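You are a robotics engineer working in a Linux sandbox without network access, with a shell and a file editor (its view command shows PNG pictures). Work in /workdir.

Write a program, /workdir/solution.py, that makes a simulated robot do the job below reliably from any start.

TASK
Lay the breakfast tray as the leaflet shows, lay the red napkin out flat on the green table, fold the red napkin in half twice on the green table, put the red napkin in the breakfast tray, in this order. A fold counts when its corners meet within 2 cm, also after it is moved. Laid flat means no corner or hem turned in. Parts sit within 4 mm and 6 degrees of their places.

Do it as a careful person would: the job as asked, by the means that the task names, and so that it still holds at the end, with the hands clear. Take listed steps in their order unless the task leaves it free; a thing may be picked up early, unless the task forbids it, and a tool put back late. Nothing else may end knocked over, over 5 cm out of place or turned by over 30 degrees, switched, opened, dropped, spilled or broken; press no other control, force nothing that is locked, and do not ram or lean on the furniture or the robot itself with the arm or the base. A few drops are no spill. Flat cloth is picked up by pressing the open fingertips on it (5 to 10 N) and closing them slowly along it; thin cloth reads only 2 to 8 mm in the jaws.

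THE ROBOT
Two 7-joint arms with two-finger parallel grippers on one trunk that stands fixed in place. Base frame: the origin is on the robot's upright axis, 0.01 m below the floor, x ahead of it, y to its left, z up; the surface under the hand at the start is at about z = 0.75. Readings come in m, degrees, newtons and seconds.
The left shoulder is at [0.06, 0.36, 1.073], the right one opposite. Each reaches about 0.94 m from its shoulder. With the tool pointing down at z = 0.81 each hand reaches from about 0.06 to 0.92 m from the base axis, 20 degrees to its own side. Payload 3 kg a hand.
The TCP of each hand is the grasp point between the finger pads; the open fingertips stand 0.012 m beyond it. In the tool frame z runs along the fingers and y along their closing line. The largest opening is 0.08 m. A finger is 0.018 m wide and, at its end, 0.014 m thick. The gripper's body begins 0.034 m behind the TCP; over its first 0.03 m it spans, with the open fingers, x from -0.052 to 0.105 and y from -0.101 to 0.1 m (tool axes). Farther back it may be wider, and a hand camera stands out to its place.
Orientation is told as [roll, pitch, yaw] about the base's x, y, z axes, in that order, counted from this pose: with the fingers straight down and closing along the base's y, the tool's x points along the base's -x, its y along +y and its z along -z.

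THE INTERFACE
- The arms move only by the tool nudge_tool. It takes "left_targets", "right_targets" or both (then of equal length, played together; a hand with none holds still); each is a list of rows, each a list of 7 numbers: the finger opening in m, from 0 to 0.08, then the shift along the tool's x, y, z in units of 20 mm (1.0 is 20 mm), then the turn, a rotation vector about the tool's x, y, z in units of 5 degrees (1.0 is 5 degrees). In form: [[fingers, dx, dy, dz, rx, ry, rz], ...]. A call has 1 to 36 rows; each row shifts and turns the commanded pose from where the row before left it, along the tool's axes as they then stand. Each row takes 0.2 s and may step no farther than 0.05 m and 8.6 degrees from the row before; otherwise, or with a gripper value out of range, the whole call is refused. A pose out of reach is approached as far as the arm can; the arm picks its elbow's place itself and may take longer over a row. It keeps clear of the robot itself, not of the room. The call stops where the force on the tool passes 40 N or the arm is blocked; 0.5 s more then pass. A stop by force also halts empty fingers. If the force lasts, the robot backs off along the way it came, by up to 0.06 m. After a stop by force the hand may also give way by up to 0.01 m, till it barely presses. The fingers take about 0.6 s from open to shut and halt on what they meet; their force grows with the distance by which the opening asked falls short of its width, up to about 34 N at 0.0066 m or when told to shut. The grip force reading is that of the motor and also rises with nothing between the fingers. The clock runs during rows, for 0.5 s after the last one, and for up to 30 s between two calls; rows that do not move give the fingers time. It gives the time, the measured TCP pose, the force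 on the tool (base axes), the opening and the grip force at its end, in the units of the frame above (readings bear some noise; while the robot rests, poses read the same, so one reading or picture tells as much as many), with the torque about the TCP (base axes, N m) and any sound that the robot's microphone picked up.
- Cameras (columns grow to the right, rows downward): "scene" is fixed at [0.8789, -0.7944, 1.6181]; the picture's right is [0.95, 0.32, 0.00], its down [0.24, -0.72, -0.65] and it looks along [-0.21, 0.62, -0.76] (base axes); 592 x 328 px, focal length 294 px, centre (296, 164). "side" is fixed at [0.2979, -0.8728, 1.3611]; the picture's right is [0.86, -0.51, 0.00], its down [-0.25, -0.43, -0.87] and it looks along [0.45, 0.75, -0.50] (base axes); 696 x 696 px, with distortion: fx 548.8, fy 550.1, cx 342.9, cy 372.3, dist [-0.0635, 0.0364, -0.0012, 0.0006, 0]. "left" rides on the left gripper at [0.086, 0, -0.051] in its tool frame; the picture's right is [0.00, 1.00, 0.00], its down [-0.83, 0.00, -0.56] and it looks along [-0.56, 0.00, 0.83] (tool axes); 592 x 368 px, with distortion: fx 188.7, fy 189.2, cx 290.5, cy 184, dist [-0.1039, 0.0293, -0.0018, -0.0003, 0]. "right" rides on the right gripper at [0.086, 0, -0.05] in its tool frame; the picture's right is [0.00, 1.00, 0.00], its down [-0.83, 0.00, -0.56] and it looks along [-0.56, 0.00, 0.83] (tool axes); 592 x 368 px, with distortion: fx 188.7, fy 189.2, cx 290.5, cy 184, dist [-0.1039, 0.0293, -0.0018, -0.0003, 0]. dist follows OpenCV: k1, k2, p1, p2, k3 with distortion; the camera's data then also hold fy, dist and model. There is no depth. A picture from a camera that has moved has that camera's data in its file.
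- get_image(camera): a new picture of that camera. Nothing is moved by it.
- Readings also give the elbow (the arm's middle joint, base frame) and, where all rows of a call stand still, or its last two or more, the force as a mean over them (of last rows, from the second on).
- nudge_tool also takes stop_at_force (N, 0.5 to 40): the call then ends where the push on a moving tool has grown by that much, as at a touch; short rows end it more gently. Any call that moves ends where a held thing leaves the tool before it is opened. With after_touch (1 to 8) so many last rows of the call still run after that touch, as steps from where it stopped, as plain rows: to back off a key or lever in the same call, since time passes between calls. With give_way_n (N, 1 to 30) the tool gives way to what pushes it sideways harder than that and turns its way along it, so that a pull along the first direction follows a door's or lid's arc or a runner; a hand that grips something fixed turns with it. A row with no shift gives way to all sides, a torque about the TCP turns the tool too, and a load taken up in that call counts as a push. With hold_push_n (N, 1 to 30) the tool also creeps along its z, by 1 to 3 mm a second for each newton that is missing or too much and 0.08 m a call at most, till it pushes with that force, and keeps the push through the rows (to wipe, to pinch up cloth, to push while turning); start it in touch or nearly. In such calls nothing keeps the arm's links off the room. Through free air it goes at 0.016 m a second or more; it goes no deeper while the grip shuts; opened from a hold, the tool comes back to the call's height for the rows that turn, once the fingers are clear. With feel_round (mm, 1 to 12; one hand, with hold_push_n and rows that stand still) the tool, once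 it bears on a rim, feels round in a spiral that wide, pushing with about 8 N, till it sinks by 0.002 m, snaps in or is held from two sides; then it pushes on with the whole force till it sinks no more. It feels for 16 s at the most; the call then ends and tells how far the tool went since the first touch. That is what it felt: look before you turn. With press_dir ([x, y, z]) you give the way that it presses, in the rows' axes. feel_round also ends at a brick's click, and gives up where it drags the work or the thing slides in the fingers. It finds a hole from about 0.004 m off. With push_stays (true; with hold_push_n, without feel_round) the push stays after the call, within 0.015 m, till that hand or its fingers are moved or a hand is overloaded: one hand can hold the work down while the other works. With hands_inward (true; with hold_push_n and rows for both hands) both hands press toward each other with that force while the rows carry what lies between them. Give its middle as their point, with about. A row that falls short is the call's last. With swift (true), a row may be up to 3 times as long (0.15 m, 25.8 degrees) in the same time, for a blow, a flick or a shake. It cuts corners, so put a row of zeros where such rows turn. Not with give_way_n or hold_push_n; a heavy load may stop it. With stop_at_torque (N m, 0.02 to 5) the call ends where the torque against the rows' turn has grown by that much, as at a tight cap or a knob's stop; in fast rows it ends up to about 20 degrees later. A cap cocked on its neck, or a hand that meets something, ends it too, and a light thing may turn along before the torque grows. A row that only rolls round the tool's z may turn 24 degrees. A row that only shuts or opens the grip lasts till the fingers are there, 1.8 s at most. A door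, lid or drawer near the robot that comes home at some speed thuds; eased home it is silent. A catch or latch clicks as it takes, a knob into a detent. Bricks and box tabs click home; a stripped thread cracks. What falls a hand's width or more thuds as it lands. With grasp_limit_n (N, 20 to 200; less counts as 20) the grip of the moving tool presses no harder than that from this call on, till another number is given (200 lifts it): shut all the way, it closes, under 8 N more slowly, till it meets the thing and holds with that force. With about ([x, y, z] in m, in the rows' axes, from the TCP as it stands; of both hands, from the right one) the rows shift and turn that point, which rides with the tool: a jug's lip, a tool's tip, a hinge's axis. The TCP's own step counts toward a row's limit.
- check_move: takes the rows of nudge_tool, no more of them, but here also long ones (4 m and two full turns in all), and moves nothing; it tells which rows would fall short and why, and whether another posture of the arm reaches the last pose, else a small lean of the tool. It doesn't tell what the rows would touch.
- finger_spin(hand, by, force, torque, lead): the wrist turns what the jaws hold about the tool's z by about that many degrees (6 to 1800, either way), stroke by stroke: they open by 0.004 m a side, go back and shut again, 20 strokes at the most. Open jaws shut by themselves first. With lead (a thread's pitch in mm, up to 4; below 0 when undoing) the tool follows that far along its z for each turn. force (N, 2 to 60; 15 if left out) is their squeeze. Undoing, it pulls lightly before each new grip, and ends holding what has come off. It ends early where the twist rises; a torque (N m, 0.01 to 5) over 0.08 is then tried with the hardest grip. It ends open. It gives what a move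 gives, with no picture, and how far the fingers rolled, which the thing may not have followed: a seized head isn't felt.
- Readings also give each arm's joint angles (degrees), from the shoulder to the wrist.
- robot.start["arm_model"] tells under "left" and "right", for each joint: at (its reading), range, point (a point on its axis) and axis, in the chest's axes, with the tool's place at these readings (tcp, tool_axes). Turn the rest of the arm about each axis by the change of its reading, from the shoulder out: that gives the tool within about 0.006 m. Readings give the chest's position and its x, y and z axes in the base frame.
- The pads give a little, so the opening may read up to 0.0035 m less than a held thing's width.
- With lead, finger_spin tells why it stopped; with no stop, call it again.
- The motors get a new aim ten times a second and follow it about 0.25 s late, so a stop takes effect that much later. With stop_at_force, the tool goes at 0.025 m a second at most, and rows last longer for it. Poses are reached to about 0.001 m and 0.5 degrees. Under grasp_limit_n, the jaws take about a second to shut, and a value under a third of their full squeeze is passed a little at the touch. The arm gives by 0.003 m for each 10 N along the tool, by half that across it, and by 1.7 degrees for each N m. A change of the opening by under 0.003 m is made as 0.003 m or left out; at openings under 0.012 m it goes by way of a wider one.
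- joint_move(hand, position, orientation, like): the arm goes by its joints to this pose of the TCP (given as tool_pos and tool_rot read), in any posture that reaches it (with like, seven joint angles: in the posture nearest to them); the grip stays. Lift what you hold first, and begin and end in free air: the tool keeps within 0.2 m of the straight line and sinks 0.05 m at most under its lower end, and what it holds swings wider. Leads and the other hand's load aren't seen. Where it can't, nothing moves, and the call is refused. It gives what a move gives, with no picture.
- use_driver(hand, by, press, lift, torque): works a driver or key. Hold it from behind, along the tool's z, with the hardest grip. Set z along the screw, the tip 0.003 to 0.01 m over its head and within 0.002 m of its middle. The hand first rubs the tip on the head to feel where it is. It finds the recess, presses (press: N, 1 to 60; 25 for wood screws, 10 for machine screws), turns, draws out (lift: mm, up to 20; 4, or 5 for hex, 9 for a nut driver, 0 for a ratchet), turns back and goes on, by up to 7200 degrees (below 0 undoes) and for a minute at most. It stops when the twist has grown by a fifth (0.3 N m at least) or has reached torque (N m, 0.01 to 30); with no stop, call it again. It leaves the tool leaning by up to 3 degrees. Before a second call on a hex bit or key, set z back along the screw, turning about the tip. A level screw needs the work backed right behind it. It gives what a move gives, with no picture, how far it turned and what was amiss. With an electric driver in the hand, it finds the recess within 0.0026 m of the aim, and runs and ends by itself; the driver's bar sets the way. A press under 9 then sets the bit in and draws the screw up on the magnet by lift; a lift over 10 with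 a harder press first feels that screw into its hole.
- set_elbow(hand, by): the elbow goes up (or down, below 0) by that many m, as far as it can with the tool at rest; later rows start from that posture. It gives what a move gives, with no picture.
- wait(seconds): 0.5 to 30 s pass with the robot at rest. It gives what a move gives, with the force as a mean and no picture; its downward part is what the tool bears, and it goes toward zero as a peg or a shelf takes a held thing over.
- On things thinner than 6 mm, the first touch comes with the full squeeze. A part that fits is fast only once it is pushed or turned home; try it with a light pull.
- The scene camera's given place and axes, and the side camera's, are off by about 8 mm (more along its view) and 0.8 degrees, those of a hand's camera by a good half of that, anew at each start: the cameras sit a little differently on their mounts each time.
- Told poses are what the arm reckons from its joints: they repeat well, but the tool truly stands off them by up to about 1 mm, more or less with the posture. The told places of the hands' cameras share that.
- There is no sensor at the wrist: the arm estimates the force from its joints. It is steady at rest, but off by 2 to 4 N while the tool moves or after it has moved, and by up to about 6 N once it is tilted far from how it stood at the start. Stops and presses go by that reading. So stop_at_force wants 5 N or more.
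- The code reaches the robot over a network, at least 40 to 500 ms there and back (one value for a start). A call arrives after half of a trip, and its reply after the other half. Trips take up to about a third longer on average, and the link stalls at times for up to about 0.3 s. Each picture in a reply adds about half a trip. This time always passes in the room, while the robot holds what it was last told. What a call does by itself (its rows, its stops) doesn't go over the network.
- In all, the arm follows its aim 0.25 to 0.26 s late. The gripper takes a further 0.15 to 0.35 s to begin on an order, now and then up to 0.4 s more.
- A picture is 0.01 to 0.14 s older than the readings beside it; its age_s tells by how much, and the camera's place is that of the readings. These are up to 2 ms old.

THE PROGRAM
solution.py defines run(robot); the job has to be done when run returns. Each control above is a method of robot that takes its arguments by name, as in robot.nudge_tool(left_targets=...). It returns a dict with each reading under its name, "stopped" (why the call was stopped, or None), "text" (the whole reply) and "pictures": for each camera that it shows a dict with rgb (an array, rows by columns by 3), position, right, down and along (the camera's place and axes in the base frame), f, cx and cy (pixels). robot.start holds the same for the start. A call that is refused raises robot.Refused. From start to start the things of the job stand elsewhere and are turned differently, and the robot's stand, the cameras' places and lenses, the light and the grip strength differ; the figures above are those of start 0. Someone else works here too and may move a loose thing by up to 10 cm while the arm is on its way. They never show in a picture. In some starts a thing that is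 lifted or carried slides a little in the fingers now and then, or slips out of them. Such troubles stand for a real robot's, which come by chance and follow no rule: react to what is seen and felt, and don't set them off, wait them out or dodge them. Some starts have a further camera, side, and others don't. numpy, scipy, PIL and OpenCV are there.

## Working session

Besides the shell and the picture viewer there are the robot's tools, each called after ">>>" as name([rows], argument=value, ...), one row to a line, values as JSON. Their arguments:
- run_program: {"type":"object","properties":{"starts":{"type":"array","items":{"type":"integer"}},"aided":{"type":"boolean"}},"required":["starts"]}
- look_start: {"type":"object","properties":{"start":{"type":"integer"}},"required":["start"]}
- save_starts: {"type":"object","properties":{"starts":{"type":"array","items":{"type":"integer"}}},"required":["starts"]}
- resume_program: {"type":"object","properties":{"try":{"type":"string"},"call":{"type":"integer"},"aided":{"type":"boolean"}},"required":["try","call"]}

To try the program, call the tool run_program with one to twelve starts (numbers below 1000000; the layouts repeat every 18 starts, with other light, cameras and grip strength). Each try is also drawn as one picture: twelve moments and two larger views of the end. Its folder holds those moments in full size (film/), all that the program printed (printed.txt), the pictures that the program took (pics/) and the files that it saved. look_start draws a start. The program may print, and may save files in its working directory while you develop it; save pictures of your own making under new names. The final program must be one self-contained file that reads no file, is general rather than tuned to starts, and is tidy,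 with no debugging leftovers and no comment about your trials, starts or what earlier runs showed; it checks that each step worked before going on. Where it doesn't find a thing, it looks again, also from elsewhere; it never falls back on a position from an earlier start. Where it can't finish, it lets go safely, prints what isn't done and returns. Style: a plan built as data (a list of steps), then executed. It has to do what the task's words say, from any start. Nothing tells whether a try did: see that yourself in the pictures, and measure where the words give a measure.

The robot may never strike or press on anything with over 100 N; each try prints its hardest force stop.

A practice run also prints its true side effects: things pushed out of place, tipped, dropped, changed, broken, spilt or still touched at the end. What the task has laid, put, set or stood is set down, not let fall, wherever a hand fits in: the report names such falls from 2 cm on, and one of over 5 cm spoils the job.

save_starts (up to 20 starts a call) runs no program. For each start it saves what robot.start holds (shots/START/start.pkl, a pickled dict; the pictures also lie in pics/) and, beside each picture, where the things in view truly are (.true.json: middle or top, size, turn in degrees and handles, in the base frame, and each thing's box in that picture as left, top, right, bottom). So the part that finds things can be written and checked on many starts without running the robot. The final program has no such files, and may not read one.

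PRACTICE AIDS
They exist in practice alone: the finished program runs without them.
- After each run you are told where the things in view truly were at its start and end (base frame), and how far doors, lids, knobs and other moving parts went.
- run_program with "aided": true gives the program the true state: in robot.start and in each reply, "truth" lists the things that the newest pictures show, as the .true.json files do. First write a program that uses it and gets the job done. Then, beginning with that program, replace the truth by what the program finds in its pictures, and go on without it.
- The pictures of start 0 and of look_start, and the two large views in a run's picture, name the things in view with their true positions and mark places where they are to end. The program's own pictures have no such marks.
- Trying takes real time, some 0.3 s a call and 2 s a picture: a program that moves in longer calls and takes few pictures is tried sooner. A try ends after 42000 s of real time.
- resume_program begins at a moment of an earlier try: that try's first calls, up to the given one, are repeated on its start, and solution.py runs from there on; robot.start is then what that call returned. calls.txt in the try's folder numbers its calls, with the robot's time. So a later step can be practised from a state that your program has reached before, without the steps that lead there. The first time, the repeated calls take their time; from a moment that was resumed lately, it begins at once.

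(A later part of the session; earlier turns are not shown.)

```bash
cd /workdir && wc -l src/* && cat src/10_base* src/50_arms*
```

```text
   131 src/10_base.py
   133 src/20_shapes.py
   179 src/30_view.py
   179 src/40_world.py
   169 src/50_arms.py
   172 src/60_bench.py
   335 src/70_parts.py
   144 src/80_cloth.py
   255 src/85_lift.py
   358 src/90_napkin.py
    59 src/95_plan.py
  2114 total
"""Lay the breakfast tray, then spread the napkin, fold it twice and put it in the tray.

The job is the list PLAN at the end of this file. Lengths are in metres and angles in degrees.
A tool pose is [x, y, z, roll, pitch, yaw] as the robot reads it; a frame is a 4 x 4 matrix.
"""
from collections import namedtuple
from contextlib import suppress
from copy import copy
from functools import cached_property
from itertools import islice, product

import cv2
import numpy as np
from scipy import ndimage
from scipy.optimize import least_squares
from scipy.spatial.distance import cdist
from scipy.spatial.transform import Rotation

HANDS = ("left", "right")
UP = np.array([0.0, 0.0, 1.0])


class Setback(Exception):
    """An attempt did not work out; the step may be tried again."""


class Undone(Setback):
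    """The napkin has to be laid out afresh."""


# ---------------------------------------------------------------- geometry

def norm(v):
    return np.linalg.norm(v, axis=-1)


def unit(v):
    return v / np.maximum(norm(v), 1e-12)[..., None]


def heading(angle):
    """The level unit vector that points that many degrees left of the base's x."""
    return np.array([np.cos(np.radians(angle)), np.sin(np.radians(angle)), 0.0])


def bearing(v):
    return np.degrees(np.arctan2(v[1], v[0]))


def wrapped(angle, middle=0.0, period=360.0):
    return (angle - middle + period / 2) % period - period / 2 + middle


def angle_between(a, b):
    return np.degrees(np.arccos(np.clip(np.sum(unit(a) * unit(b), -1), -1, 1)))


def frame(rotation, origin):
    result = np.eye(4)
    result[:3, :3], result[:3, 3] = rotation, origin
    return result


def level_frame(origin, yaw=0.0, tilt=0.0):
    """A frame whose z leans by tilt toward the heading yaw."""
    return frame(Rotation.from_euler("yz", [tilt, yaw], degrees=True).as_matrix(), origin)


def shifted(start, by):
    """The frame moved by by[:3] and turned about its own origin by the rotation vector by[3:]."""
    turn = cv2.Rodrigues(np.radians(np.asarray(by[3:6], float)))[0]
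    return frame(turn @ start[:3, :3], start[:3, 3] + by[:3])


def inverse(f):
    return frame(f[:3, :3].T, -f[:3, :3].T @ f[:3, 3])


def placed(f, points):
    return np.asarray(points, float) @ f[:3, :3].T + f[:3, 3]


def pose(position, yaw=0.0, lean=0.0, roll=0.0):
    """A tool pose. A positive lean tips the hand about its closing line, camera side up."""
    return np.array([*position, roll, lean, yaw], float)


def raised(p, by):
    result = np.array(p, float)
    result[2] += by
    return result


def at_height(p, z):
    return raised(p, z - p[2])


POINTING_DOWN = np.diag([-1.0, 1.0, -1.0])


def tool_frame(p):
    return frame(Rotation.from_euler("xyz", p[3:], degrees=True).as_matrix() @ POINTING_DOWN, p[:3])


def tool_pose(f):
    return np.r_[f[:3, 3], Rotation.from_matrix(f[:3, :3] @ POINTING_DOWN).as_euler("xyz", degrees=True)]


def tipped(p, toward, angle):
    """The tool pose with its fingers swung by this angle from straight down toward a level direction."""
    return tool_pose(shifted(tool_frame(p), np.r_[0, 0, 0, angle * unit(np.cross(toward, UP))]))


def carried(p, motion):
    """The tool pose after a level motion, given as a frame."""
    return np.r_[placed(motion, p[:3]), p[3:5], p[5] + bearing(motion[:, 0])]


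def box(xs, ys, zs, spacing=1.0):
    """A lattice of points that fills the box with these ranges."""
    axes = [np.linspace(a, b, int(abs(b - a) / spacing) + 2) for a, b in (xs, ys, zs)]
    return np.array(list(product(*axes)))


def circle(radius, z, count):
    """Points and counter-clockwise tangents of a level circle round the z axis."""
    a = np.linspace(0, 2 * np.pi, count, endpoint=False)
    return (np.c_[radius * np.cos(a), radius * np.sin(a), np.full(count, z)],
            np.c_[-np.sin(a), np.cos(a), np.zeros(count)])


# ---------------------------------------------------------------- moving the arms

ROW_TIME, MAX_ROWS = 0.2, 36
SIDE = {"left": 1.0, "right": -1.0}
MIDDLE_YAW = {"left": -60.0, "right": 60.0}
WRIST_BEHIND_TCP, WRIST_OFFSET, WRIST_REACH = 0.207, 0.088, (0.235, 0.705)
# A posture is the range in which the elbow stands outward of the line to the hand, and joint angles like it.
ELBOW_UP, ELBOW_OUT = ((-0.03, 0.06), [5, 10, 5, 105, 0, 70]), ((0.08, 0.25), [-55, 35, 85, 105, -35, 80])
SQUEEZE = 21


def other(hand):
    return HANDS[1 - HANDS.index(hand)]


class Arms:
    """Moves the tools through poses given in the base frame, and takes the hands' pictures."""

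    def __init__(self, robot):
        self.robot = robot
        self.state = robot.wait(seconds=0.5)
        self.aim = {hand: self.measured(hand) for hand in HANDS}
        self.gap = {hand: self.opening(hand) for hand in HANDS}
        self.mount = {}
        for hand in HANDS:
            picture = robot.get_image(camera=hand)["pictures"][hand]
            self.mount[hand] = Mount(inverse(tool_frame(self.aim[hand])) @ camera_frame(picture))
        chest = frame(np.array(self.state["chest axes"]).T, self.state["chest position"])
        self.shoulder = {"left": placed(chest, [0.06, 0.36, 0]), "right": placed(chest, [0.06, -0.36, 0])}

    def measured(self, hand):
        return self.unwound(hand, np.r_[self.state[hand + "_tool_pos"], self.state[hand + "_tool_rot"]])

    def opening(self, hand):
        return float(np.clip(self.state[hand + "_finger_gap"], 0, OPEN))

    def shut(self, hand):
        """Shut the fingers gently; gives the width of what is between them."""
        self.jaws({hand: 0.0}, grasp_limit_n=SQUEEZE)
        return self.opening(hand)

    def force(self, hand):
        return np.array(self.state[hand + "_force"], float)

    @staticmethod
    def unwound(hand, p):
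        """The pose with its yaw counted the way round that this wrist can turn."""
        return np.r_[p[:5], wrapped(p[5], MIDDLE_YAW[hand])]

    def outward(self, hand, p):
        """The level line from the shoulder to this point or pose."""
        return at_height(p[:3] - self.shoulder[hand], 0)

    def ease(self, hand, p):
        """About how far the pose lies within the arm's range; below zero it is out of reach."""
        tool = tool_frame(p)
        pointing = tool[:3, 2]
        flange = tool[:3, 3] - WRIST_BEHIND_TCP * pointing - self.shoulder[hand]
        outward = unit(flange - (flange @ pointing) * pointing)
        stretch = norm(flange - WRIST_OFFSET * outward)
        twist = np.degrees(np.arctan2(tool[:3, 1] @ outward, -tool[:3, 0] @ outward))
        twist = abs(wrapped(twist + 45 * np.sign(MIDDLE_YAW[hand])))
        forearm = np.degrees(np.arccos(np.clip((stretch ** 2 + 0.0476) / (0.786 * stretch), -1, 1)))
        bend = angle_between(flange - WRIST_OFFSET * outward, pointing) - forearm - 12
        return min(stretch - WRIST_REACH[0], WRIST_REACH[1] - stretch, (145 - twist) / 500, (bend + 22) / 500)

    def wrist_frame(self, hand, p):
        flange = placed(tool_frame(p), [0, 0, -WRIST_BEHIND_TCP])
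        return level_frame(flange, bearing(flange - self.shoulder[hand]))

    def gap_between(self, poses):
        """About how far the hands and the forearms stay apart in these poses."""
        hands = [placed(tool_frame(p), HAND_BODY) for p in poses.values()]
        forearms = [placed(self.wrist_frame(hand, p), FOREARM)[:, :2] for hand, p in poses.items()]
        return min(cdist(*hands).min(), cdist(*forearms).min() - 2 * FOREARM_RADIUS)

    def set_elbow(self, hand, posture):
        """Undo the drift of the elbow, so that the forearms keep apart; the tool ends where it is."""
        ((least, most), joints), p = posture, self.aim[hand]
        outward = SIDE[hand] * heading(bearing(self.outward(hand, p)) + 90)
        if not least < (self.state[hand + "_elbow"] - self.shoulder[hand]) @ outward < most:
            with suppress(self.robot.Refused):
                self.state = self.robot.joint_move(hand=hand, position=p[:3].tolist(), orientation=p[3:].tolist(),
                                                   like=joints + [self.state[hand + "_joint angles"][6]])
                self.aim[hand] = self.measured(hand)

    def steps(self, paths, speed):
        """For each hand, its aim and then one pose a row along its path; the hands keep time."""
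        stops = {hand: [self.aim[hand]] + [self.unwound(hand, p) for p in path] for hand, path in paths.items()}
        legs = np.array([np.diff(way, axis=0) for way in stops.values()])
        rows = np.maximum(norm(legs[..., :3]) / (speed * ROW_TIME), abs(legs[..., 3:]).sum(-1) / 8.4)
        counts = np.maximum(np.ceil(rows.max(axis=0) - 1e-6), 1).astype(int)
        return {hand: np.vstack([way[0]] + [np.linspace(a, b, n + 1)[1:] for a, b, n in zip(way, way[1:], counts)])
                for hand, way in stops.items()}

    def rows(self, hand, poses):
        frames = [tool_frame(p) for p in poses]
        changes = [inverse(a) @ b for a, b in zip(frames, frames[1:])]
        return [np.r_[self.gap[hand], change[:3, 3] / 0.02,
                      Rotation.from_matrix(change[:3, :3]).as_rotvec(degrees=True) / 5].tolist()
                for change in changes]

    def can_follow(self, paths):
        targets = {}
        for hand, poses in self.steps(paths, 0.24).items():
            some = np.unique(np.linspace(0, len(poses) - 1, MAX_ROWS).round().astype(int))
            targets[hand + "_targets"] = self.rows(hand, poses[some])
        return "would fall short" not in self.robot.check_move(**targets)["text"]

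    def follow(self, paths, speed, **options):
        """Play the paths; gives why the robot stopped on the way, or None. A small shortfall is made good."""
        steps = self.steps(paths, speed)
        for first in range(0, len(next(iter(steps.values()))) - 1, MAX_ROWS):
            chunk = {hand: poses[first:first + MAX_ROWS + 1] for hand, poses in steps.items()}
            short = self.play(chunk, options)
            if short and not self.state["stopped"] and all(norm((self.aim[hand] - poses[-1])[:3]) < 0.06
                                                           for hand, poses in chunk.items()):
                short = self.play(self.steps({hand: poses[-1:] for hand, poses in chunk.items()}, 0.05), options)
            if self.state["stopped"] or short:
                return self.state["stopped"] or "the arm fell short"
        return None

    def play(self, steps, options):
        """Make one call of these steps; tells whether an arm fell short."""
        self.state = self.robot.nudge_tool(
            **{hand + "_targets": self.rows(hand, poses) for hand, poses in steps.items()}, **options)
        arrived = [self.take_aim(hand, poses) for hand, poses in steps.items()]
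        return not all(arrived) and "out of reach" in self.state["text"]

    def take_aim(self, hand, poses):
        """Keep track of the commanded pose after a call; tells whether the tool got to the last pose."""
        now = self.measured(hand)
        miss = now - poses[-1]
        close = norm(miss[:3]) < 0.003 and norm(miss[3:]) < 1.5 and not self.state["stopped"]
        self.aim[hand] = poses[-1] + (0.15 if close else 1.0) * miss
        return norm(miss[:3]) < 0.012 and norm(miss[3:]) < 5

    def move(self, paths, speed=0.24, **options):
        stopped = self.follow(paths, speed, **options)
        if stopped:
            raise Setback(stopped)

    def go(self, hand, *poses, speed=0.24):
        self.move({hand: poses}, speed)

    def touch(self, hand, goal, force=6, speed=0.012):
        """Move toward the goal till the tool meets something; tells whether it did."""
        return self.follow({hand: [goal]}, speed, stop_at_force=force) is not None

    def jaws(self, gaps, rows=1, pause=0, slides=None, **options):
        """After a pause of rows, bring the fingers of these hands to these openings over so many rows,
        while the hands slide that far along their closing lines."""
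        targets = {}
        for hand, gap in gaps.items():
            table = np.zeros((pause + rows, 7))
            table[:, 0] = np.r_[[self.gap[hand]] * pause, np.linspace(self.opening(hand), gap, rows + 1)[1:]]
            table[pause:, 2] = slides[hand] / rows / 0.02 if slides else 0
            targets[hand + "_targets"] = table.tolist()
        self.state = self.robot.nudge_tool(**targets, **options)
        self.gap.update(gaps)
        self.aim.update({hand: self.measured(hand) for hand in slides or ()})

    def rest(self, seconds):
        self.state = self.robot.wait(seconds=seconds)

    def look(self, hand):
        return View(self.robot.get_image(camera=hand)["pictures"][hand], self.mount[hand], self.opening(hand))
```

```bash
cd /workdir && cat src/80_cloth* src/85_lift*
```

```text
# ---------------------------------------------------------------- seeing the napkin

NAPKIN, DIAGONAL = 0.368, 0.52
EDGE_STEP = 0.002
SQUARE_ENOUGH = 0.3

# A corner's sides are the directions in which the outline leaves it: onward and backward.
# Its squareness, from 0 to 1, is how much it looks like one of the napkin's own corners lying flat.
Corner = namedtuple("Corner", "point sides squareness")
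# A quadrangle's corners are front left, back left, back right and front right; each side follows its corner.
# Its tips are the outline's farthest points toward them. The outline strays that far from its sides,
# and by its bluntness from its corners.
Quadrangle = namedtuple("Quadrangle", "corners sides tips stray bluntness")


def line_through(points):
    middle = points.mean(axis=0)
    direction = np.linalg.svd(points - middle, full_matrices=False)[2][0]
    return middle, direction * np.sign(direction @ (points[-1] - points[0]))


def crossing(first, second):
    """Where two lines meet, each a point and a direction."""
    (a, along_a), (b, along_b) = first, second
    return a + along_a * np.linalg.lstsq(np.c_[along_a, -along_b], b - a, rcond=None)[0][0]


class Sheet:
    """The napkin's outline as it shows from above."""

    def __init__(self, bench, views):
        surface = shifted(bench.table, [0, 0, 0.002, 0, 0, 0])
        self.views = views
        self.chart = chart = Chart(views, surface, bench.table_half + 0.05, 0.002)
        red = chart.opened(chart.closest["red"] & ~chart.bare, 0.002)
        blurred = chart.closest["wood"] & (chart.distance_to(chart.bare) < 0.007) & (chart.distance_to(red) < 0.007)
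        found = patches(ndimage.binary_fill_holes(~chart.opened(~(red | blurred), 0.004)))
        if not found or found[0].sum() * chart.cell ** 2 < 0.05 * NAPKIN ** 2:
            raise Setback("the napkin is nowhere to be seen")
        self.mask = found[0]
        self.openness = self.mask.sum() * (chart.cell / NAPKIN) ** 2
        self.middle = at_height(chart.points[self.mask].mean(axis=0), bench.top)
        self.edge = self.sharpened(self.traced())
        self.depth = chart.depth_in(self.mask)
        shade = np.log(chart.rgb[..., 0] + 10)
        self.creases = abs(cv2.GaussianBlur(shade, (0, 0), 1) - cv2.GaussianBlur(shade, (0, 0), 2))
        angles = angle_between(*(np.roll(self.edge, k, axis=0) - self.edge for k in (14, -14)))
        peaks = (angles == ndimage.minimum_filter1d(angles, 21, mode="wrap")) & (angles < 150)
        corners = [self.corner_at(k) for k in np.flatnonzero(peaks)]
        self.corners = [c for c in corners if np.cross(*c.sides)[2] > 0]

    def traced(self):
        """Evenly spaced points counter-clockwise round the mask."""
        cells = cv2.findContours(self.mask.astype(np.uint8), cv2.RETR_EXTERNAL, cv2.CHAIN_APPROX_NONE)[0][0]
        loop = ndimage.gaussian_filter1d(self.chart.point(cells[:, 0, ::-1]), 1, axis=0, mode="wrap")
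        run = np.r_[0, np.cumsum(norm(np.diff(loop, axis=0)))]
        return np.array([np.interp(np.arange(0, run[-1], EDGE_STEP), run, c) for c in loop.T]).T

    def sharpened(self, edge):
        """The outline moved to where the colour is midway between the napkin's and that of the ground."""
        out = np.cross(unit(np.roll(edge, -2, axis=0) - np.roll(edge, 2, axis=0)), UP)
        across = edge[:, None] + out[:, None] * np.linspace(-0.0075, 0.0075, 16)[:, None]
        r, g, _ = sample(self.chart.rgb, self.chart.cells(across)[..., ::-1]).T
        redness = (r - g) / (r + g + 10)
        share = np.clip((redness - redness[-1] + 0.005) / (abs(redness[0] - redness[-1]) + 0.01), 0, 1)
        return edge + out * 0.016 * (share.mean(axis=0)[:, None] - 0.5)

    def corner_at(self, k):
        """The corner at this point of the outline, judged near its tip and, as that may be bent, farther off."""
        near = (norm(self.chart.points - self.edge[k]) < 0.08) & (self.depth > 0.009)
        roughness = max(np.percentile(self.creases[near], 95) - 0.015, 0) if near.any() else 0.1
        readings = []
        for first, last, trust in ((4, 24, 1.0), (18, 42, 0.75)):
            runs = [self.edge[(k + way * np.arange(first, last)) % len(self.edge)] for way in (1, -1)]
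            lines = [line_through(run) for run in runs]
            meeting, sides = crossing(*lines), np.array([along for _, along in lines])
            waviness = max(norm(np.cross(run - middle, along)).max() for run, (middle, along) in zip(runs, lines))
            flaws = [(angle_between(*sides) - 90) / 18, norm(meeting - self.edge[k]) / (first * EDGE_STEP),
                     waviness / 0.006, roughness / 0.025]
            squareness = trust * np.exp(-norm(flaws) ** 2)
            if squareness > SQUARE_ENOUGH or not readings:
                readings.append(Corner(meeting if squareness > SQUARE_ENOUGH else self.edge[k], sides, squareness))
        return max(readings, key=lambda corner: corner.squareness)

    def quadrangle(self, facing):
        """The four-sided figure closest to the outline, with its front about toward this heading."""
        rough, _ = self.chart.rectangle(self.mask)
        rough = level_frame(rough[:3, 3], wrapped(bearing(rough[:, 0]), facing, 90))
        tips = [(placed(inverse(rough), self.edge) @ heading(way)).argmax() for way in (45, 135, 225, 315)]
        starts, ends, strays = [], [], []
        for first, last in zip(tips, np.roll(tips, -1)):
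            side = np.roll(self.edge, -first, axis=0)[8:max((last - first) % len(self.edge) - 8, 12)]
            middle, along = line_through(side)
            out = np.cross(along, UP)
            offsets = (side - middle) @ out
            starts.append((middle + out * np.median(offsets[:20]), along))
            ends.append((middle + out * np.median(offsets[-20:]), along))
            strays.append(abs(offsets).max())
        corners = np.array([crossing(starts[k], ends[k - 1]) for k in range(4)])
        return Quadrangle(corners, norm(np.roll(corners, -1, axis=0) - corners), self.edge[tips], max(strays),
                          cdist(corners, self.edge).min(axis=1))

    def pinch_site(self, point, yaw, gap):
        """The place nearest to the point where both open fingertips stand on the cloth, or None."""
        sites = point + square_of_shifts(0.09, 0.002)
        footprint = box((-0.011, 0.011), (-gap / 2 - 0.013, gap / 2 + 0.013), (0, 0), 0.05)[::2]
        depths = self.chart.read(self.depth, sites[:, None] + placed(level_frame([0, 0, 0], yaw), footprint))
        sites = sites[depths.min(axis=1) > 0.003]
        return sites[norm(sites - point).argmin()] if len(sites) else None


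def is_rectangle(quadrangle, length, width, tolerance):
    return max(quadrangle.stray, *abs(quadrangle.sides - [length, width] * 2)) < tolerance


def is_flat(sheet):
    """Whether the napkin lies at its full size. A corner may curl up, if it shows in full from some side."""
    corners, sides, _, stray, bluntness = sheet.quadrangle(0)
    spans = (sides[:2] + sides[2:]) / 2
    shown = sheet.chart.read(sheet.chart.count["red"], corners + 0.006 * unit(sheet.middle - corners)) > 0
    return (spans.mean() > NAPKIN - 0.006 and spans.min() > NAPKIN - 0.009 and stray < 0.012
            and (bluntness < np.where(shown, 0.015, 0.009)).all())


def look_at_napkin(bench):
    """Look down from both sides on where the napkin was last; if it isn't there, find it and look again."""
    arms = bench.arms
    arms.gap.update(dict.fromkeys(HANDS, OPEN))
    yaw = bearing(bench.table[:, 0])
    for _ in range(3):
        if bench.napkin is None:
            views = [view for standpoint in STANDPOINTS[0] for view in bench.look_from_above(*standpoint)]
            bench.napkin = Sheet(bench, views).middle
        expected, bench.napkin = bench.napkin, None
        above = np.r_[np.clip(expected[:2], (0.4, -0.13), (0.66, 0.16)), bench.top + 0.36]
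        bench.travel({hand: bench.reaching(hand, above + 0.19 * side * heading(yaw + 90), yaw - 90 * side)
                      for hand, side in SIDE.items()})
        sheet = Sheet(bench, [arms.look(hand) for hand in HANDS])
        bench.napkin = sheet.middle
        if norm(sheet.middle - expected) < 0.12:
            return sheet
    raise Setback("the napkin does not stay where it is")


# ---------------------------------------------------------------- holding the napkin

# How far from its shoulder a hand works: high over the table, down on it, and there with room to spare.
HIGH_RANGE, LOW_RANGE, EASY_RANGE = (0.27, 0.88), (0.38, 0.82), (0.39, 0.78)
ARMS_APART, LEAST_SPAN = 0.018, 0.19
CLOTH_READS = (0.001, 0.02)
SPLAY = 0.02
PINCH_PUSH, RESTING_PUSH = 9, 5

# A pinch's pose is that of the open fingers on the cloth. As they shut, the one on the tool's
# +y or -y side may keep its place: then still is 1 or -1, else 0.
Pinch = namedtuple("Pinch", "pose gap still")
# How cloth is laid down: how long and wide it lies, how far the hands go while it sinks, how high they end,
# by what angle their fingers trail, and how they are to stand about its middle when they take it next.
Drape = namedtuple("Drape", "length width run height trail next_stances")


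def face_to_face(distance, yaw):
    """The stance of two hands that face each other, the left one with this yaw."""
    return {hand: pose(-side * distance / 2 * heading(yaw), yaw + 90 - 90 * side) for hand, side in SIDE.items()}


def find_lanes(bench, stance, drape, facings):
    """Places to end a lay in, each after how tight it is there for the cloth and for hands that stand like this.

    The roomiest come first; above a tightness of 1, something hardly fits.
    """
    def off(mask):
        return chart.read(-chart.depth_in(mask), ends, 1)

    def least(margin, offsets):
        """For each end, the least that the margin comes to at these offsets from it."""
        cells = np.round(offsets @ bench.table[:3, :2] / (3 * chart.cell)).astype(int)
        shape = np.zeros([2 * abs(cells).max() + 1] * 2, np.uint8)
        shape[tuple(cells.T + abs(cells).max())] = 1
        return cv2.erode(margin.astype(np.float32), shape, borderType=cv2.BORDER_REPLICATE)

    chart = bench.chart
    bench.note_heights()
    ends = chart.point(np.moveaxis(np.indices(np.array(chart.bare.shape) // 3 + 20), 0, -1) * 3 - 30)
    on_table, off_wall = 1.5 * (bench.within_edges(ends) - 0.03), 2 * bench.before_wall(ends) - 0.02
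    off_things, off_tall_things, off_leaflet = (off(bench.heights[0] > height) for height in (0.003, 0.03, 0.16))
    off_loose_things = off((bench.fixed > 0) & (chart.distance_to(bench.on_tray | bench.tall) > 0.03))
    stations = [(stance, 0, LOW_RANGE, 0.02), (stance, drape.run, HIGH_RANGE, 0.08)]
    stations += [(poses, drape.length / 2 - 0.015, EASY_RANGE, 0.01) for poses in drape.next_stances]
    lanes = []
    for facing in facings:
        lane, forward = level_frame([0, 0, 0], facing), level_frame([0, 0, 0], wrapped(facing, 0, 180))
        across = (-drape.width / 2, drape.width / 2)
        lying, swept = (placed(lane, box((0.015 - length, 0.015), across, (0, 0), 0.03))
                        for length in (drape.length, drape.run + 0.03))
        margins = [least(on_table, lying), least(off_things, lying) - 0.01, least(off_loose_things, swept) - 0.025,
                   least(off_tall_things, swept) + 0.02]
        for (poses, back, (near, far), leeway), hand in product(stations, HANDS):
            if hand in poses:
                tool = level_frame(-back * heading(facing)) @ forward @ tool_frame(poses[hand])
                stretch = norm((ends + tool[:3, 3] - bench.arms.shoulder[hand])[..., :2])
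                body = placed(tool, HAND_BODY)
                wrist = placed(level_frame(tool[:3, 3], -20 * SIDE[hand]), UNDER_WRIST)
                margins += [stretch - near, 1.5 * (far - stretch), least(off_tall_things, body) + leeway,
                            least(off_leaflet, wrist) + 2 * leeway - 0.03, least(off_wall, body)]
        tightness = np.exp(-np.array(margins) / 0.015).sum(axis=0)
        tightness += 6 * (ends[..., 1] - drape.length / 2 * lane[1, 0]) ** 2
        for _ in range(3):
            end = ends.reshape(-1, 3)[tightness.argmin()]
            lanes.append((tightness.min(), np.r_[end[:2], drape.height, facing, drape.trail]))
            tightness[norm(ends - end) < 0.025] = np.inf
    return sorted(lanes, key=lambda option: option[0])


def ways_to_lay(bench, stance, drape, facings):
    """Lanes with their drapes, the best first. A long run is worth some tightness: it opens curled corners."""
    drapes = [(cost, drape._replace(run=drape.length + more)) for cost, more in ((0, 0.13), (0.5, 0.08), (1.5, 0.03))]
    options = [(tightness + cost, lane, drape) for cost, drape in drapes
               for tightness, lane in find_lanes(bench, stance, drape, facings)]
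    return [option[1:] for option in sorted(options, key=lambda option: option[0])]


def behind(place, back, height):
    return np.r_[place[:2] - back * heading(place[3])[:2], height, place[3:]]


def descent(lane, drape):
    """The places that the hands pass as they lay cloth down in this lane."""
    return [behind(lane, drape.run, drape.length + 0.025), behind(lane, drape.run - 0.01, drape.length + 0.003),
            behind(lane, drape.length - 0.03, drape.length - 0.04), behind(lane, 0.02, drape.height + 0.005), lane]


class Lift:
    """Pinches that are led as one. A place tells where their middle is: [x, y, height, heading, trail]."""

    def __init__(self, bench, pinches, facing):
        self.bench, self.arms, self.pinches = bench, bench.arms, pinches
        poses = {hand: p + np.r_[still * gap / 2 * heading(p[5] + 90), 0, 0, 0]
                 for hand, (p, gap, still) in pinches.items()}
        middle = np.mean([p[:3] for p in poses.values()], axis=0)
        self.place = np.r_[middle - UP * bench.top, facing, 0]
        self.offsets = {hand: carried(p, inverse(level_frame(middle, facing))) for hand, p in poses.items()}
        self.way_in = {hand: [raised(pinch.pose, 0.1), pinch.pose] for hand, pinch in pinches.items()}

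    def stance(self):
        """The hands' poses about their middle when they stand side by side."""
        about_turn = level_frame([0, 0, 0], self.place[3] - wrapped(self.place[3], 0, 180))
        return {hand: carried(p, about_turn) for hand, p in self.offsets.items()}

    def poses(self, place):
        motion = level_frame(place[:3] + UP * self.bench.top, place[3])
        poses = {hand: carried(p, motion) for hand, p in self.offsets.items()}
        if place[4]:
            tilt = min(place[4], np.interp(place[2], (0.02, 0.12), (0, 65)))
            return {hand: tipped(p, -heading(place[3]), tilt) for hand, p in poses.items()}
        return {hand: self.bench.reaching(hand, p[:3], p[5]) for hand, p in poses.items()}

    def paths(self, *places):
        stops = [self.place, *places]
        passed = [self.poses(place) for a, b in zip(stops, stops[1:])
                  for place in np.linspace(a, b, int(max(norm((b - a)[:3]) / 0.1, abs(b - a)[3] / 12)) + 2)[1:]]
        return {hand: [poses[hand] for poses in passed] for hand in self.offsets}

    def lead(self, *places, speed=0.12, **options):
        self.arms.move(self.paths(*places), speed, **options)
        self.place = places[-1]

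    def fits(self, *places):
        """Whether the hands have room and the arms keep clear of each other on the way through these places."""
        paths = self.paths(*places)
        passed = [dict(zip(paths, poses)) for poses in zip(*paths.values())]
        return (all(self.bench.room(hand, p) > -0.008 for poses in passed for hand, p in poses.items())
                and all(len(poses) == 1 or self.arms.gap_between(poses) > ARMS_APART for poses in passed))

    def can_pass(self, *places):
        """Whether the robot, too, finds that way possible from the posture that it has now."""
        return self.fits(*places) and self.arms.can_follow({hand: self.way_in[hand] + path
                                                            for hand, path in self.paths(*places).items()})

    def look_closely(self, sheet):
        """The napkin's outline, measured better from not far above the pinches."""
        self.bench.travel({hand: raised(pinch.pose, 0.15) for hand, pinch in self.pinches.items()})
        return Sheet(self.bench, sheet.views + [self.arms.look(hand) for hand in self.pinches])

    def touch_down(self):
        self.arms.follow({hand: [at_height(self.arms.aim[hand], self.bench.top + FINGERTIP + 0.005)]
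                          for hand in self.pinches}, 0.025, stop_at_force=7)

    def get_ready(self, posture):
        """High above the table, turn the hands as the pinches need them and park an idle one.

        Close to its shoulder, an arm presses steadily only with the elbow out.
        """
        bench, arms = self.bench, self.arms
        arms.move({hand: [bench.reaching(hand, arms.aim[hand][:3], self.pinches[hand].pose[5])
                          if hand in self.pinches else bench.parked(hand)] for hand in HANDS})
        for hand, pinch in self.pinches.items():
            arms.set_elbow(hand, posture if norm(arms.outward(hand, pinch.pose)) > 0.42 else ELBOW_OUT)

    def approach(self):
        """Set the open fingertips on the cloth."""
        self.arms.gap.update({hand: pinch.gap for hand, pinch in self.pinches.items()})
        self.bench.travel({hand: raised(pinch.pose, 0.04) for hand, pinch in self.pinches.items()})
        self.touch_down()

    def press_and_slide(self, motions):
        """Set the fingertips on the cloth and take it along as each hand goes through its level motions."""
        arms = self.arms
        self.approach()
        self.slide_fingers({hand: arms.gap[hand] for hand in motions}, 1, 5, hold_push_n=RESTING_PUSH)
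        arms.follow({hand: [carried(arms.aim[hand], motion) for motion in way] for hand, way in motions.items()},
                    0.035, hold_push_n=RESTING_PUSH)
        self.withdraw()

    def slide_fingers(self, gaps, rows, pause, **options):
        """Bring the pressing fingertips to these openings; those that are to keep their place do so."""
        slides = {hand: pinch.still * (self.arms.gap[hand] - gaps[hand]) / 2 for hand, pinch in self.pinches.items()}
        self.arms.jaws(gaps, rows, pause, slides, **options)

    def close(self, push):
        self.slide_fingers(dict.fromkeys(self.pinches, 0.0), 12, 7, hold_push_n=push, grasp_limit_n=SQUEEZE)
        self.arms.follow({hand: [raised(self.arms.aim[hand], 0.008)] for hand in self.pinches}, 0.02)

    def take(self, push=PINCH_PUSH):
        """Press the open fingertips on the cloth, close them slowly along it and make sure that they hold it."""
        bench = self.bench
        earlier, bench.tried = bench.tried, bench.tried + [pinch.pose for pinch in self.pinches.values()]
        self.approach()
        self.close(push)
        self.way_in = {hand: [] for hand in self.pinches}
        missed = [pinch.pose for hand, pinch in self.pinches.items()
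                  if not CLOTH_READS[0] < self.arms.opening(hand) < CLOTH_READS[1]]
        if missed:
            bench.tried = earlier + missed
            self.unpinch()
            self.withdraw()
            raise Setback("the fingers did not catch the napkin")

    def check(self):
        if min(self.arms.opening(hand) for hand in self.pinches) < CLOTH_READS[0]:
            raise Setback("the napkin slipped from the fingers")

    def shake(self, stroke):
        arms = self.arms
        arms.move({hand: [arms.aim[hand] + np.r_[stroke, 0, 0, 0], arms.aim[hand]] * 2 for hand in self.pinches},
                  0.74, swift=True)
        arms.rest(0.7)
        arms.aim.update({hand: arms.measured(hand) for hand in self.pinches})

    def span(self):
        return norm((self.offsets["left"] - self.offsets["right"])[:2])

    def set_apart(self, span):
        for p in self.offsets.values():
            p[:2] = 0, np.sign(p[1]) * span / 2

    def stretch(self):
        """Move the hands apart till the cloth between them is taut, then ease it a little."""
        least = self.span()
        self.set_apart(max(least, 0.4))
        self.arms.follow(self.paths(self.place), 0.008, stop_at_force=5)
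        self.set_apart(max(least, norm((self.arms.measured("left") - self.arms.measured("right"))[:3]) - 0.012))
        self.lead(self.place)

    def lay(self, lane, drape, speed):
        """Let the hanging hem graze the table, then sink while going ahead, so that the cloth trails out flat."""
        start, *onward = descent(lane, drape)
        self.bench.napkin = at_height(behind(lane, drape.length / 2, 0)[:3], self.bench.top)
        self.lead(start, speed=0.2)
        self.arms.rest(1.5)
        self.lead(*onward, speed=speed)

    def unpinch(self):
        """Loosen the fingers, then open them while they press, which smooths their pleat out."""
        self.touch_down()
        self.arms.jaws(dict.fromkeys(self.pinches, 0.012), 2)
        self.slide_fingers({hand: pinch.gap for hand, pinch in self.pinches.items()}, 10, 5, hold_push_n=RESTING_PUSH)

    def let_go_of_hem(self):
        """Land moving back and inward, which splays the drooping corners; then open, and draw the slack out."""
        spare = min(self.arms.gap_between(self.poses(self.place)) - ARMS_APART, self.span() - LEAST_SPAN)
        self.set_apart(self.span() - np.clip(spare, 0, 2 * SPLAY))
        self.lead(behind(self.place, SPLAY, FINGERTIP + 0.01), speed=0.05)
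        self.unpinch()
        lane = level_frame([0, 0, 0], self.place[3])
        pulls = {hand: placed(lane, [2 * SPLAY, np.sign(p[1]) * SPLAY, 0]) for hand, p in self.offsets.items()}
        self.arms.follow({hand: [self.arms.aim[hand] + np.r_[pull, 0, 0, 0]] for hand, pull in pulls.items()}, 0.03,
                         hold_push_n=RESTING_PUSH)

    def push_over(self):
        """Open the fingers and lay the ridge that stood between them over to the front."""
        self.arms.jaws(dict.fromkeys(self.pinches, 0.03), 3)
        self.arms.follow(self.paths(behind(self.place, -0.04, 0.03)), 0.06)
        self.withdraw()

    def withdraw(self):
        self.arms.follow({hand: [raised(self.arms.aim[hand], 0.06)] for hand in self.pinches}, 0.08)
```

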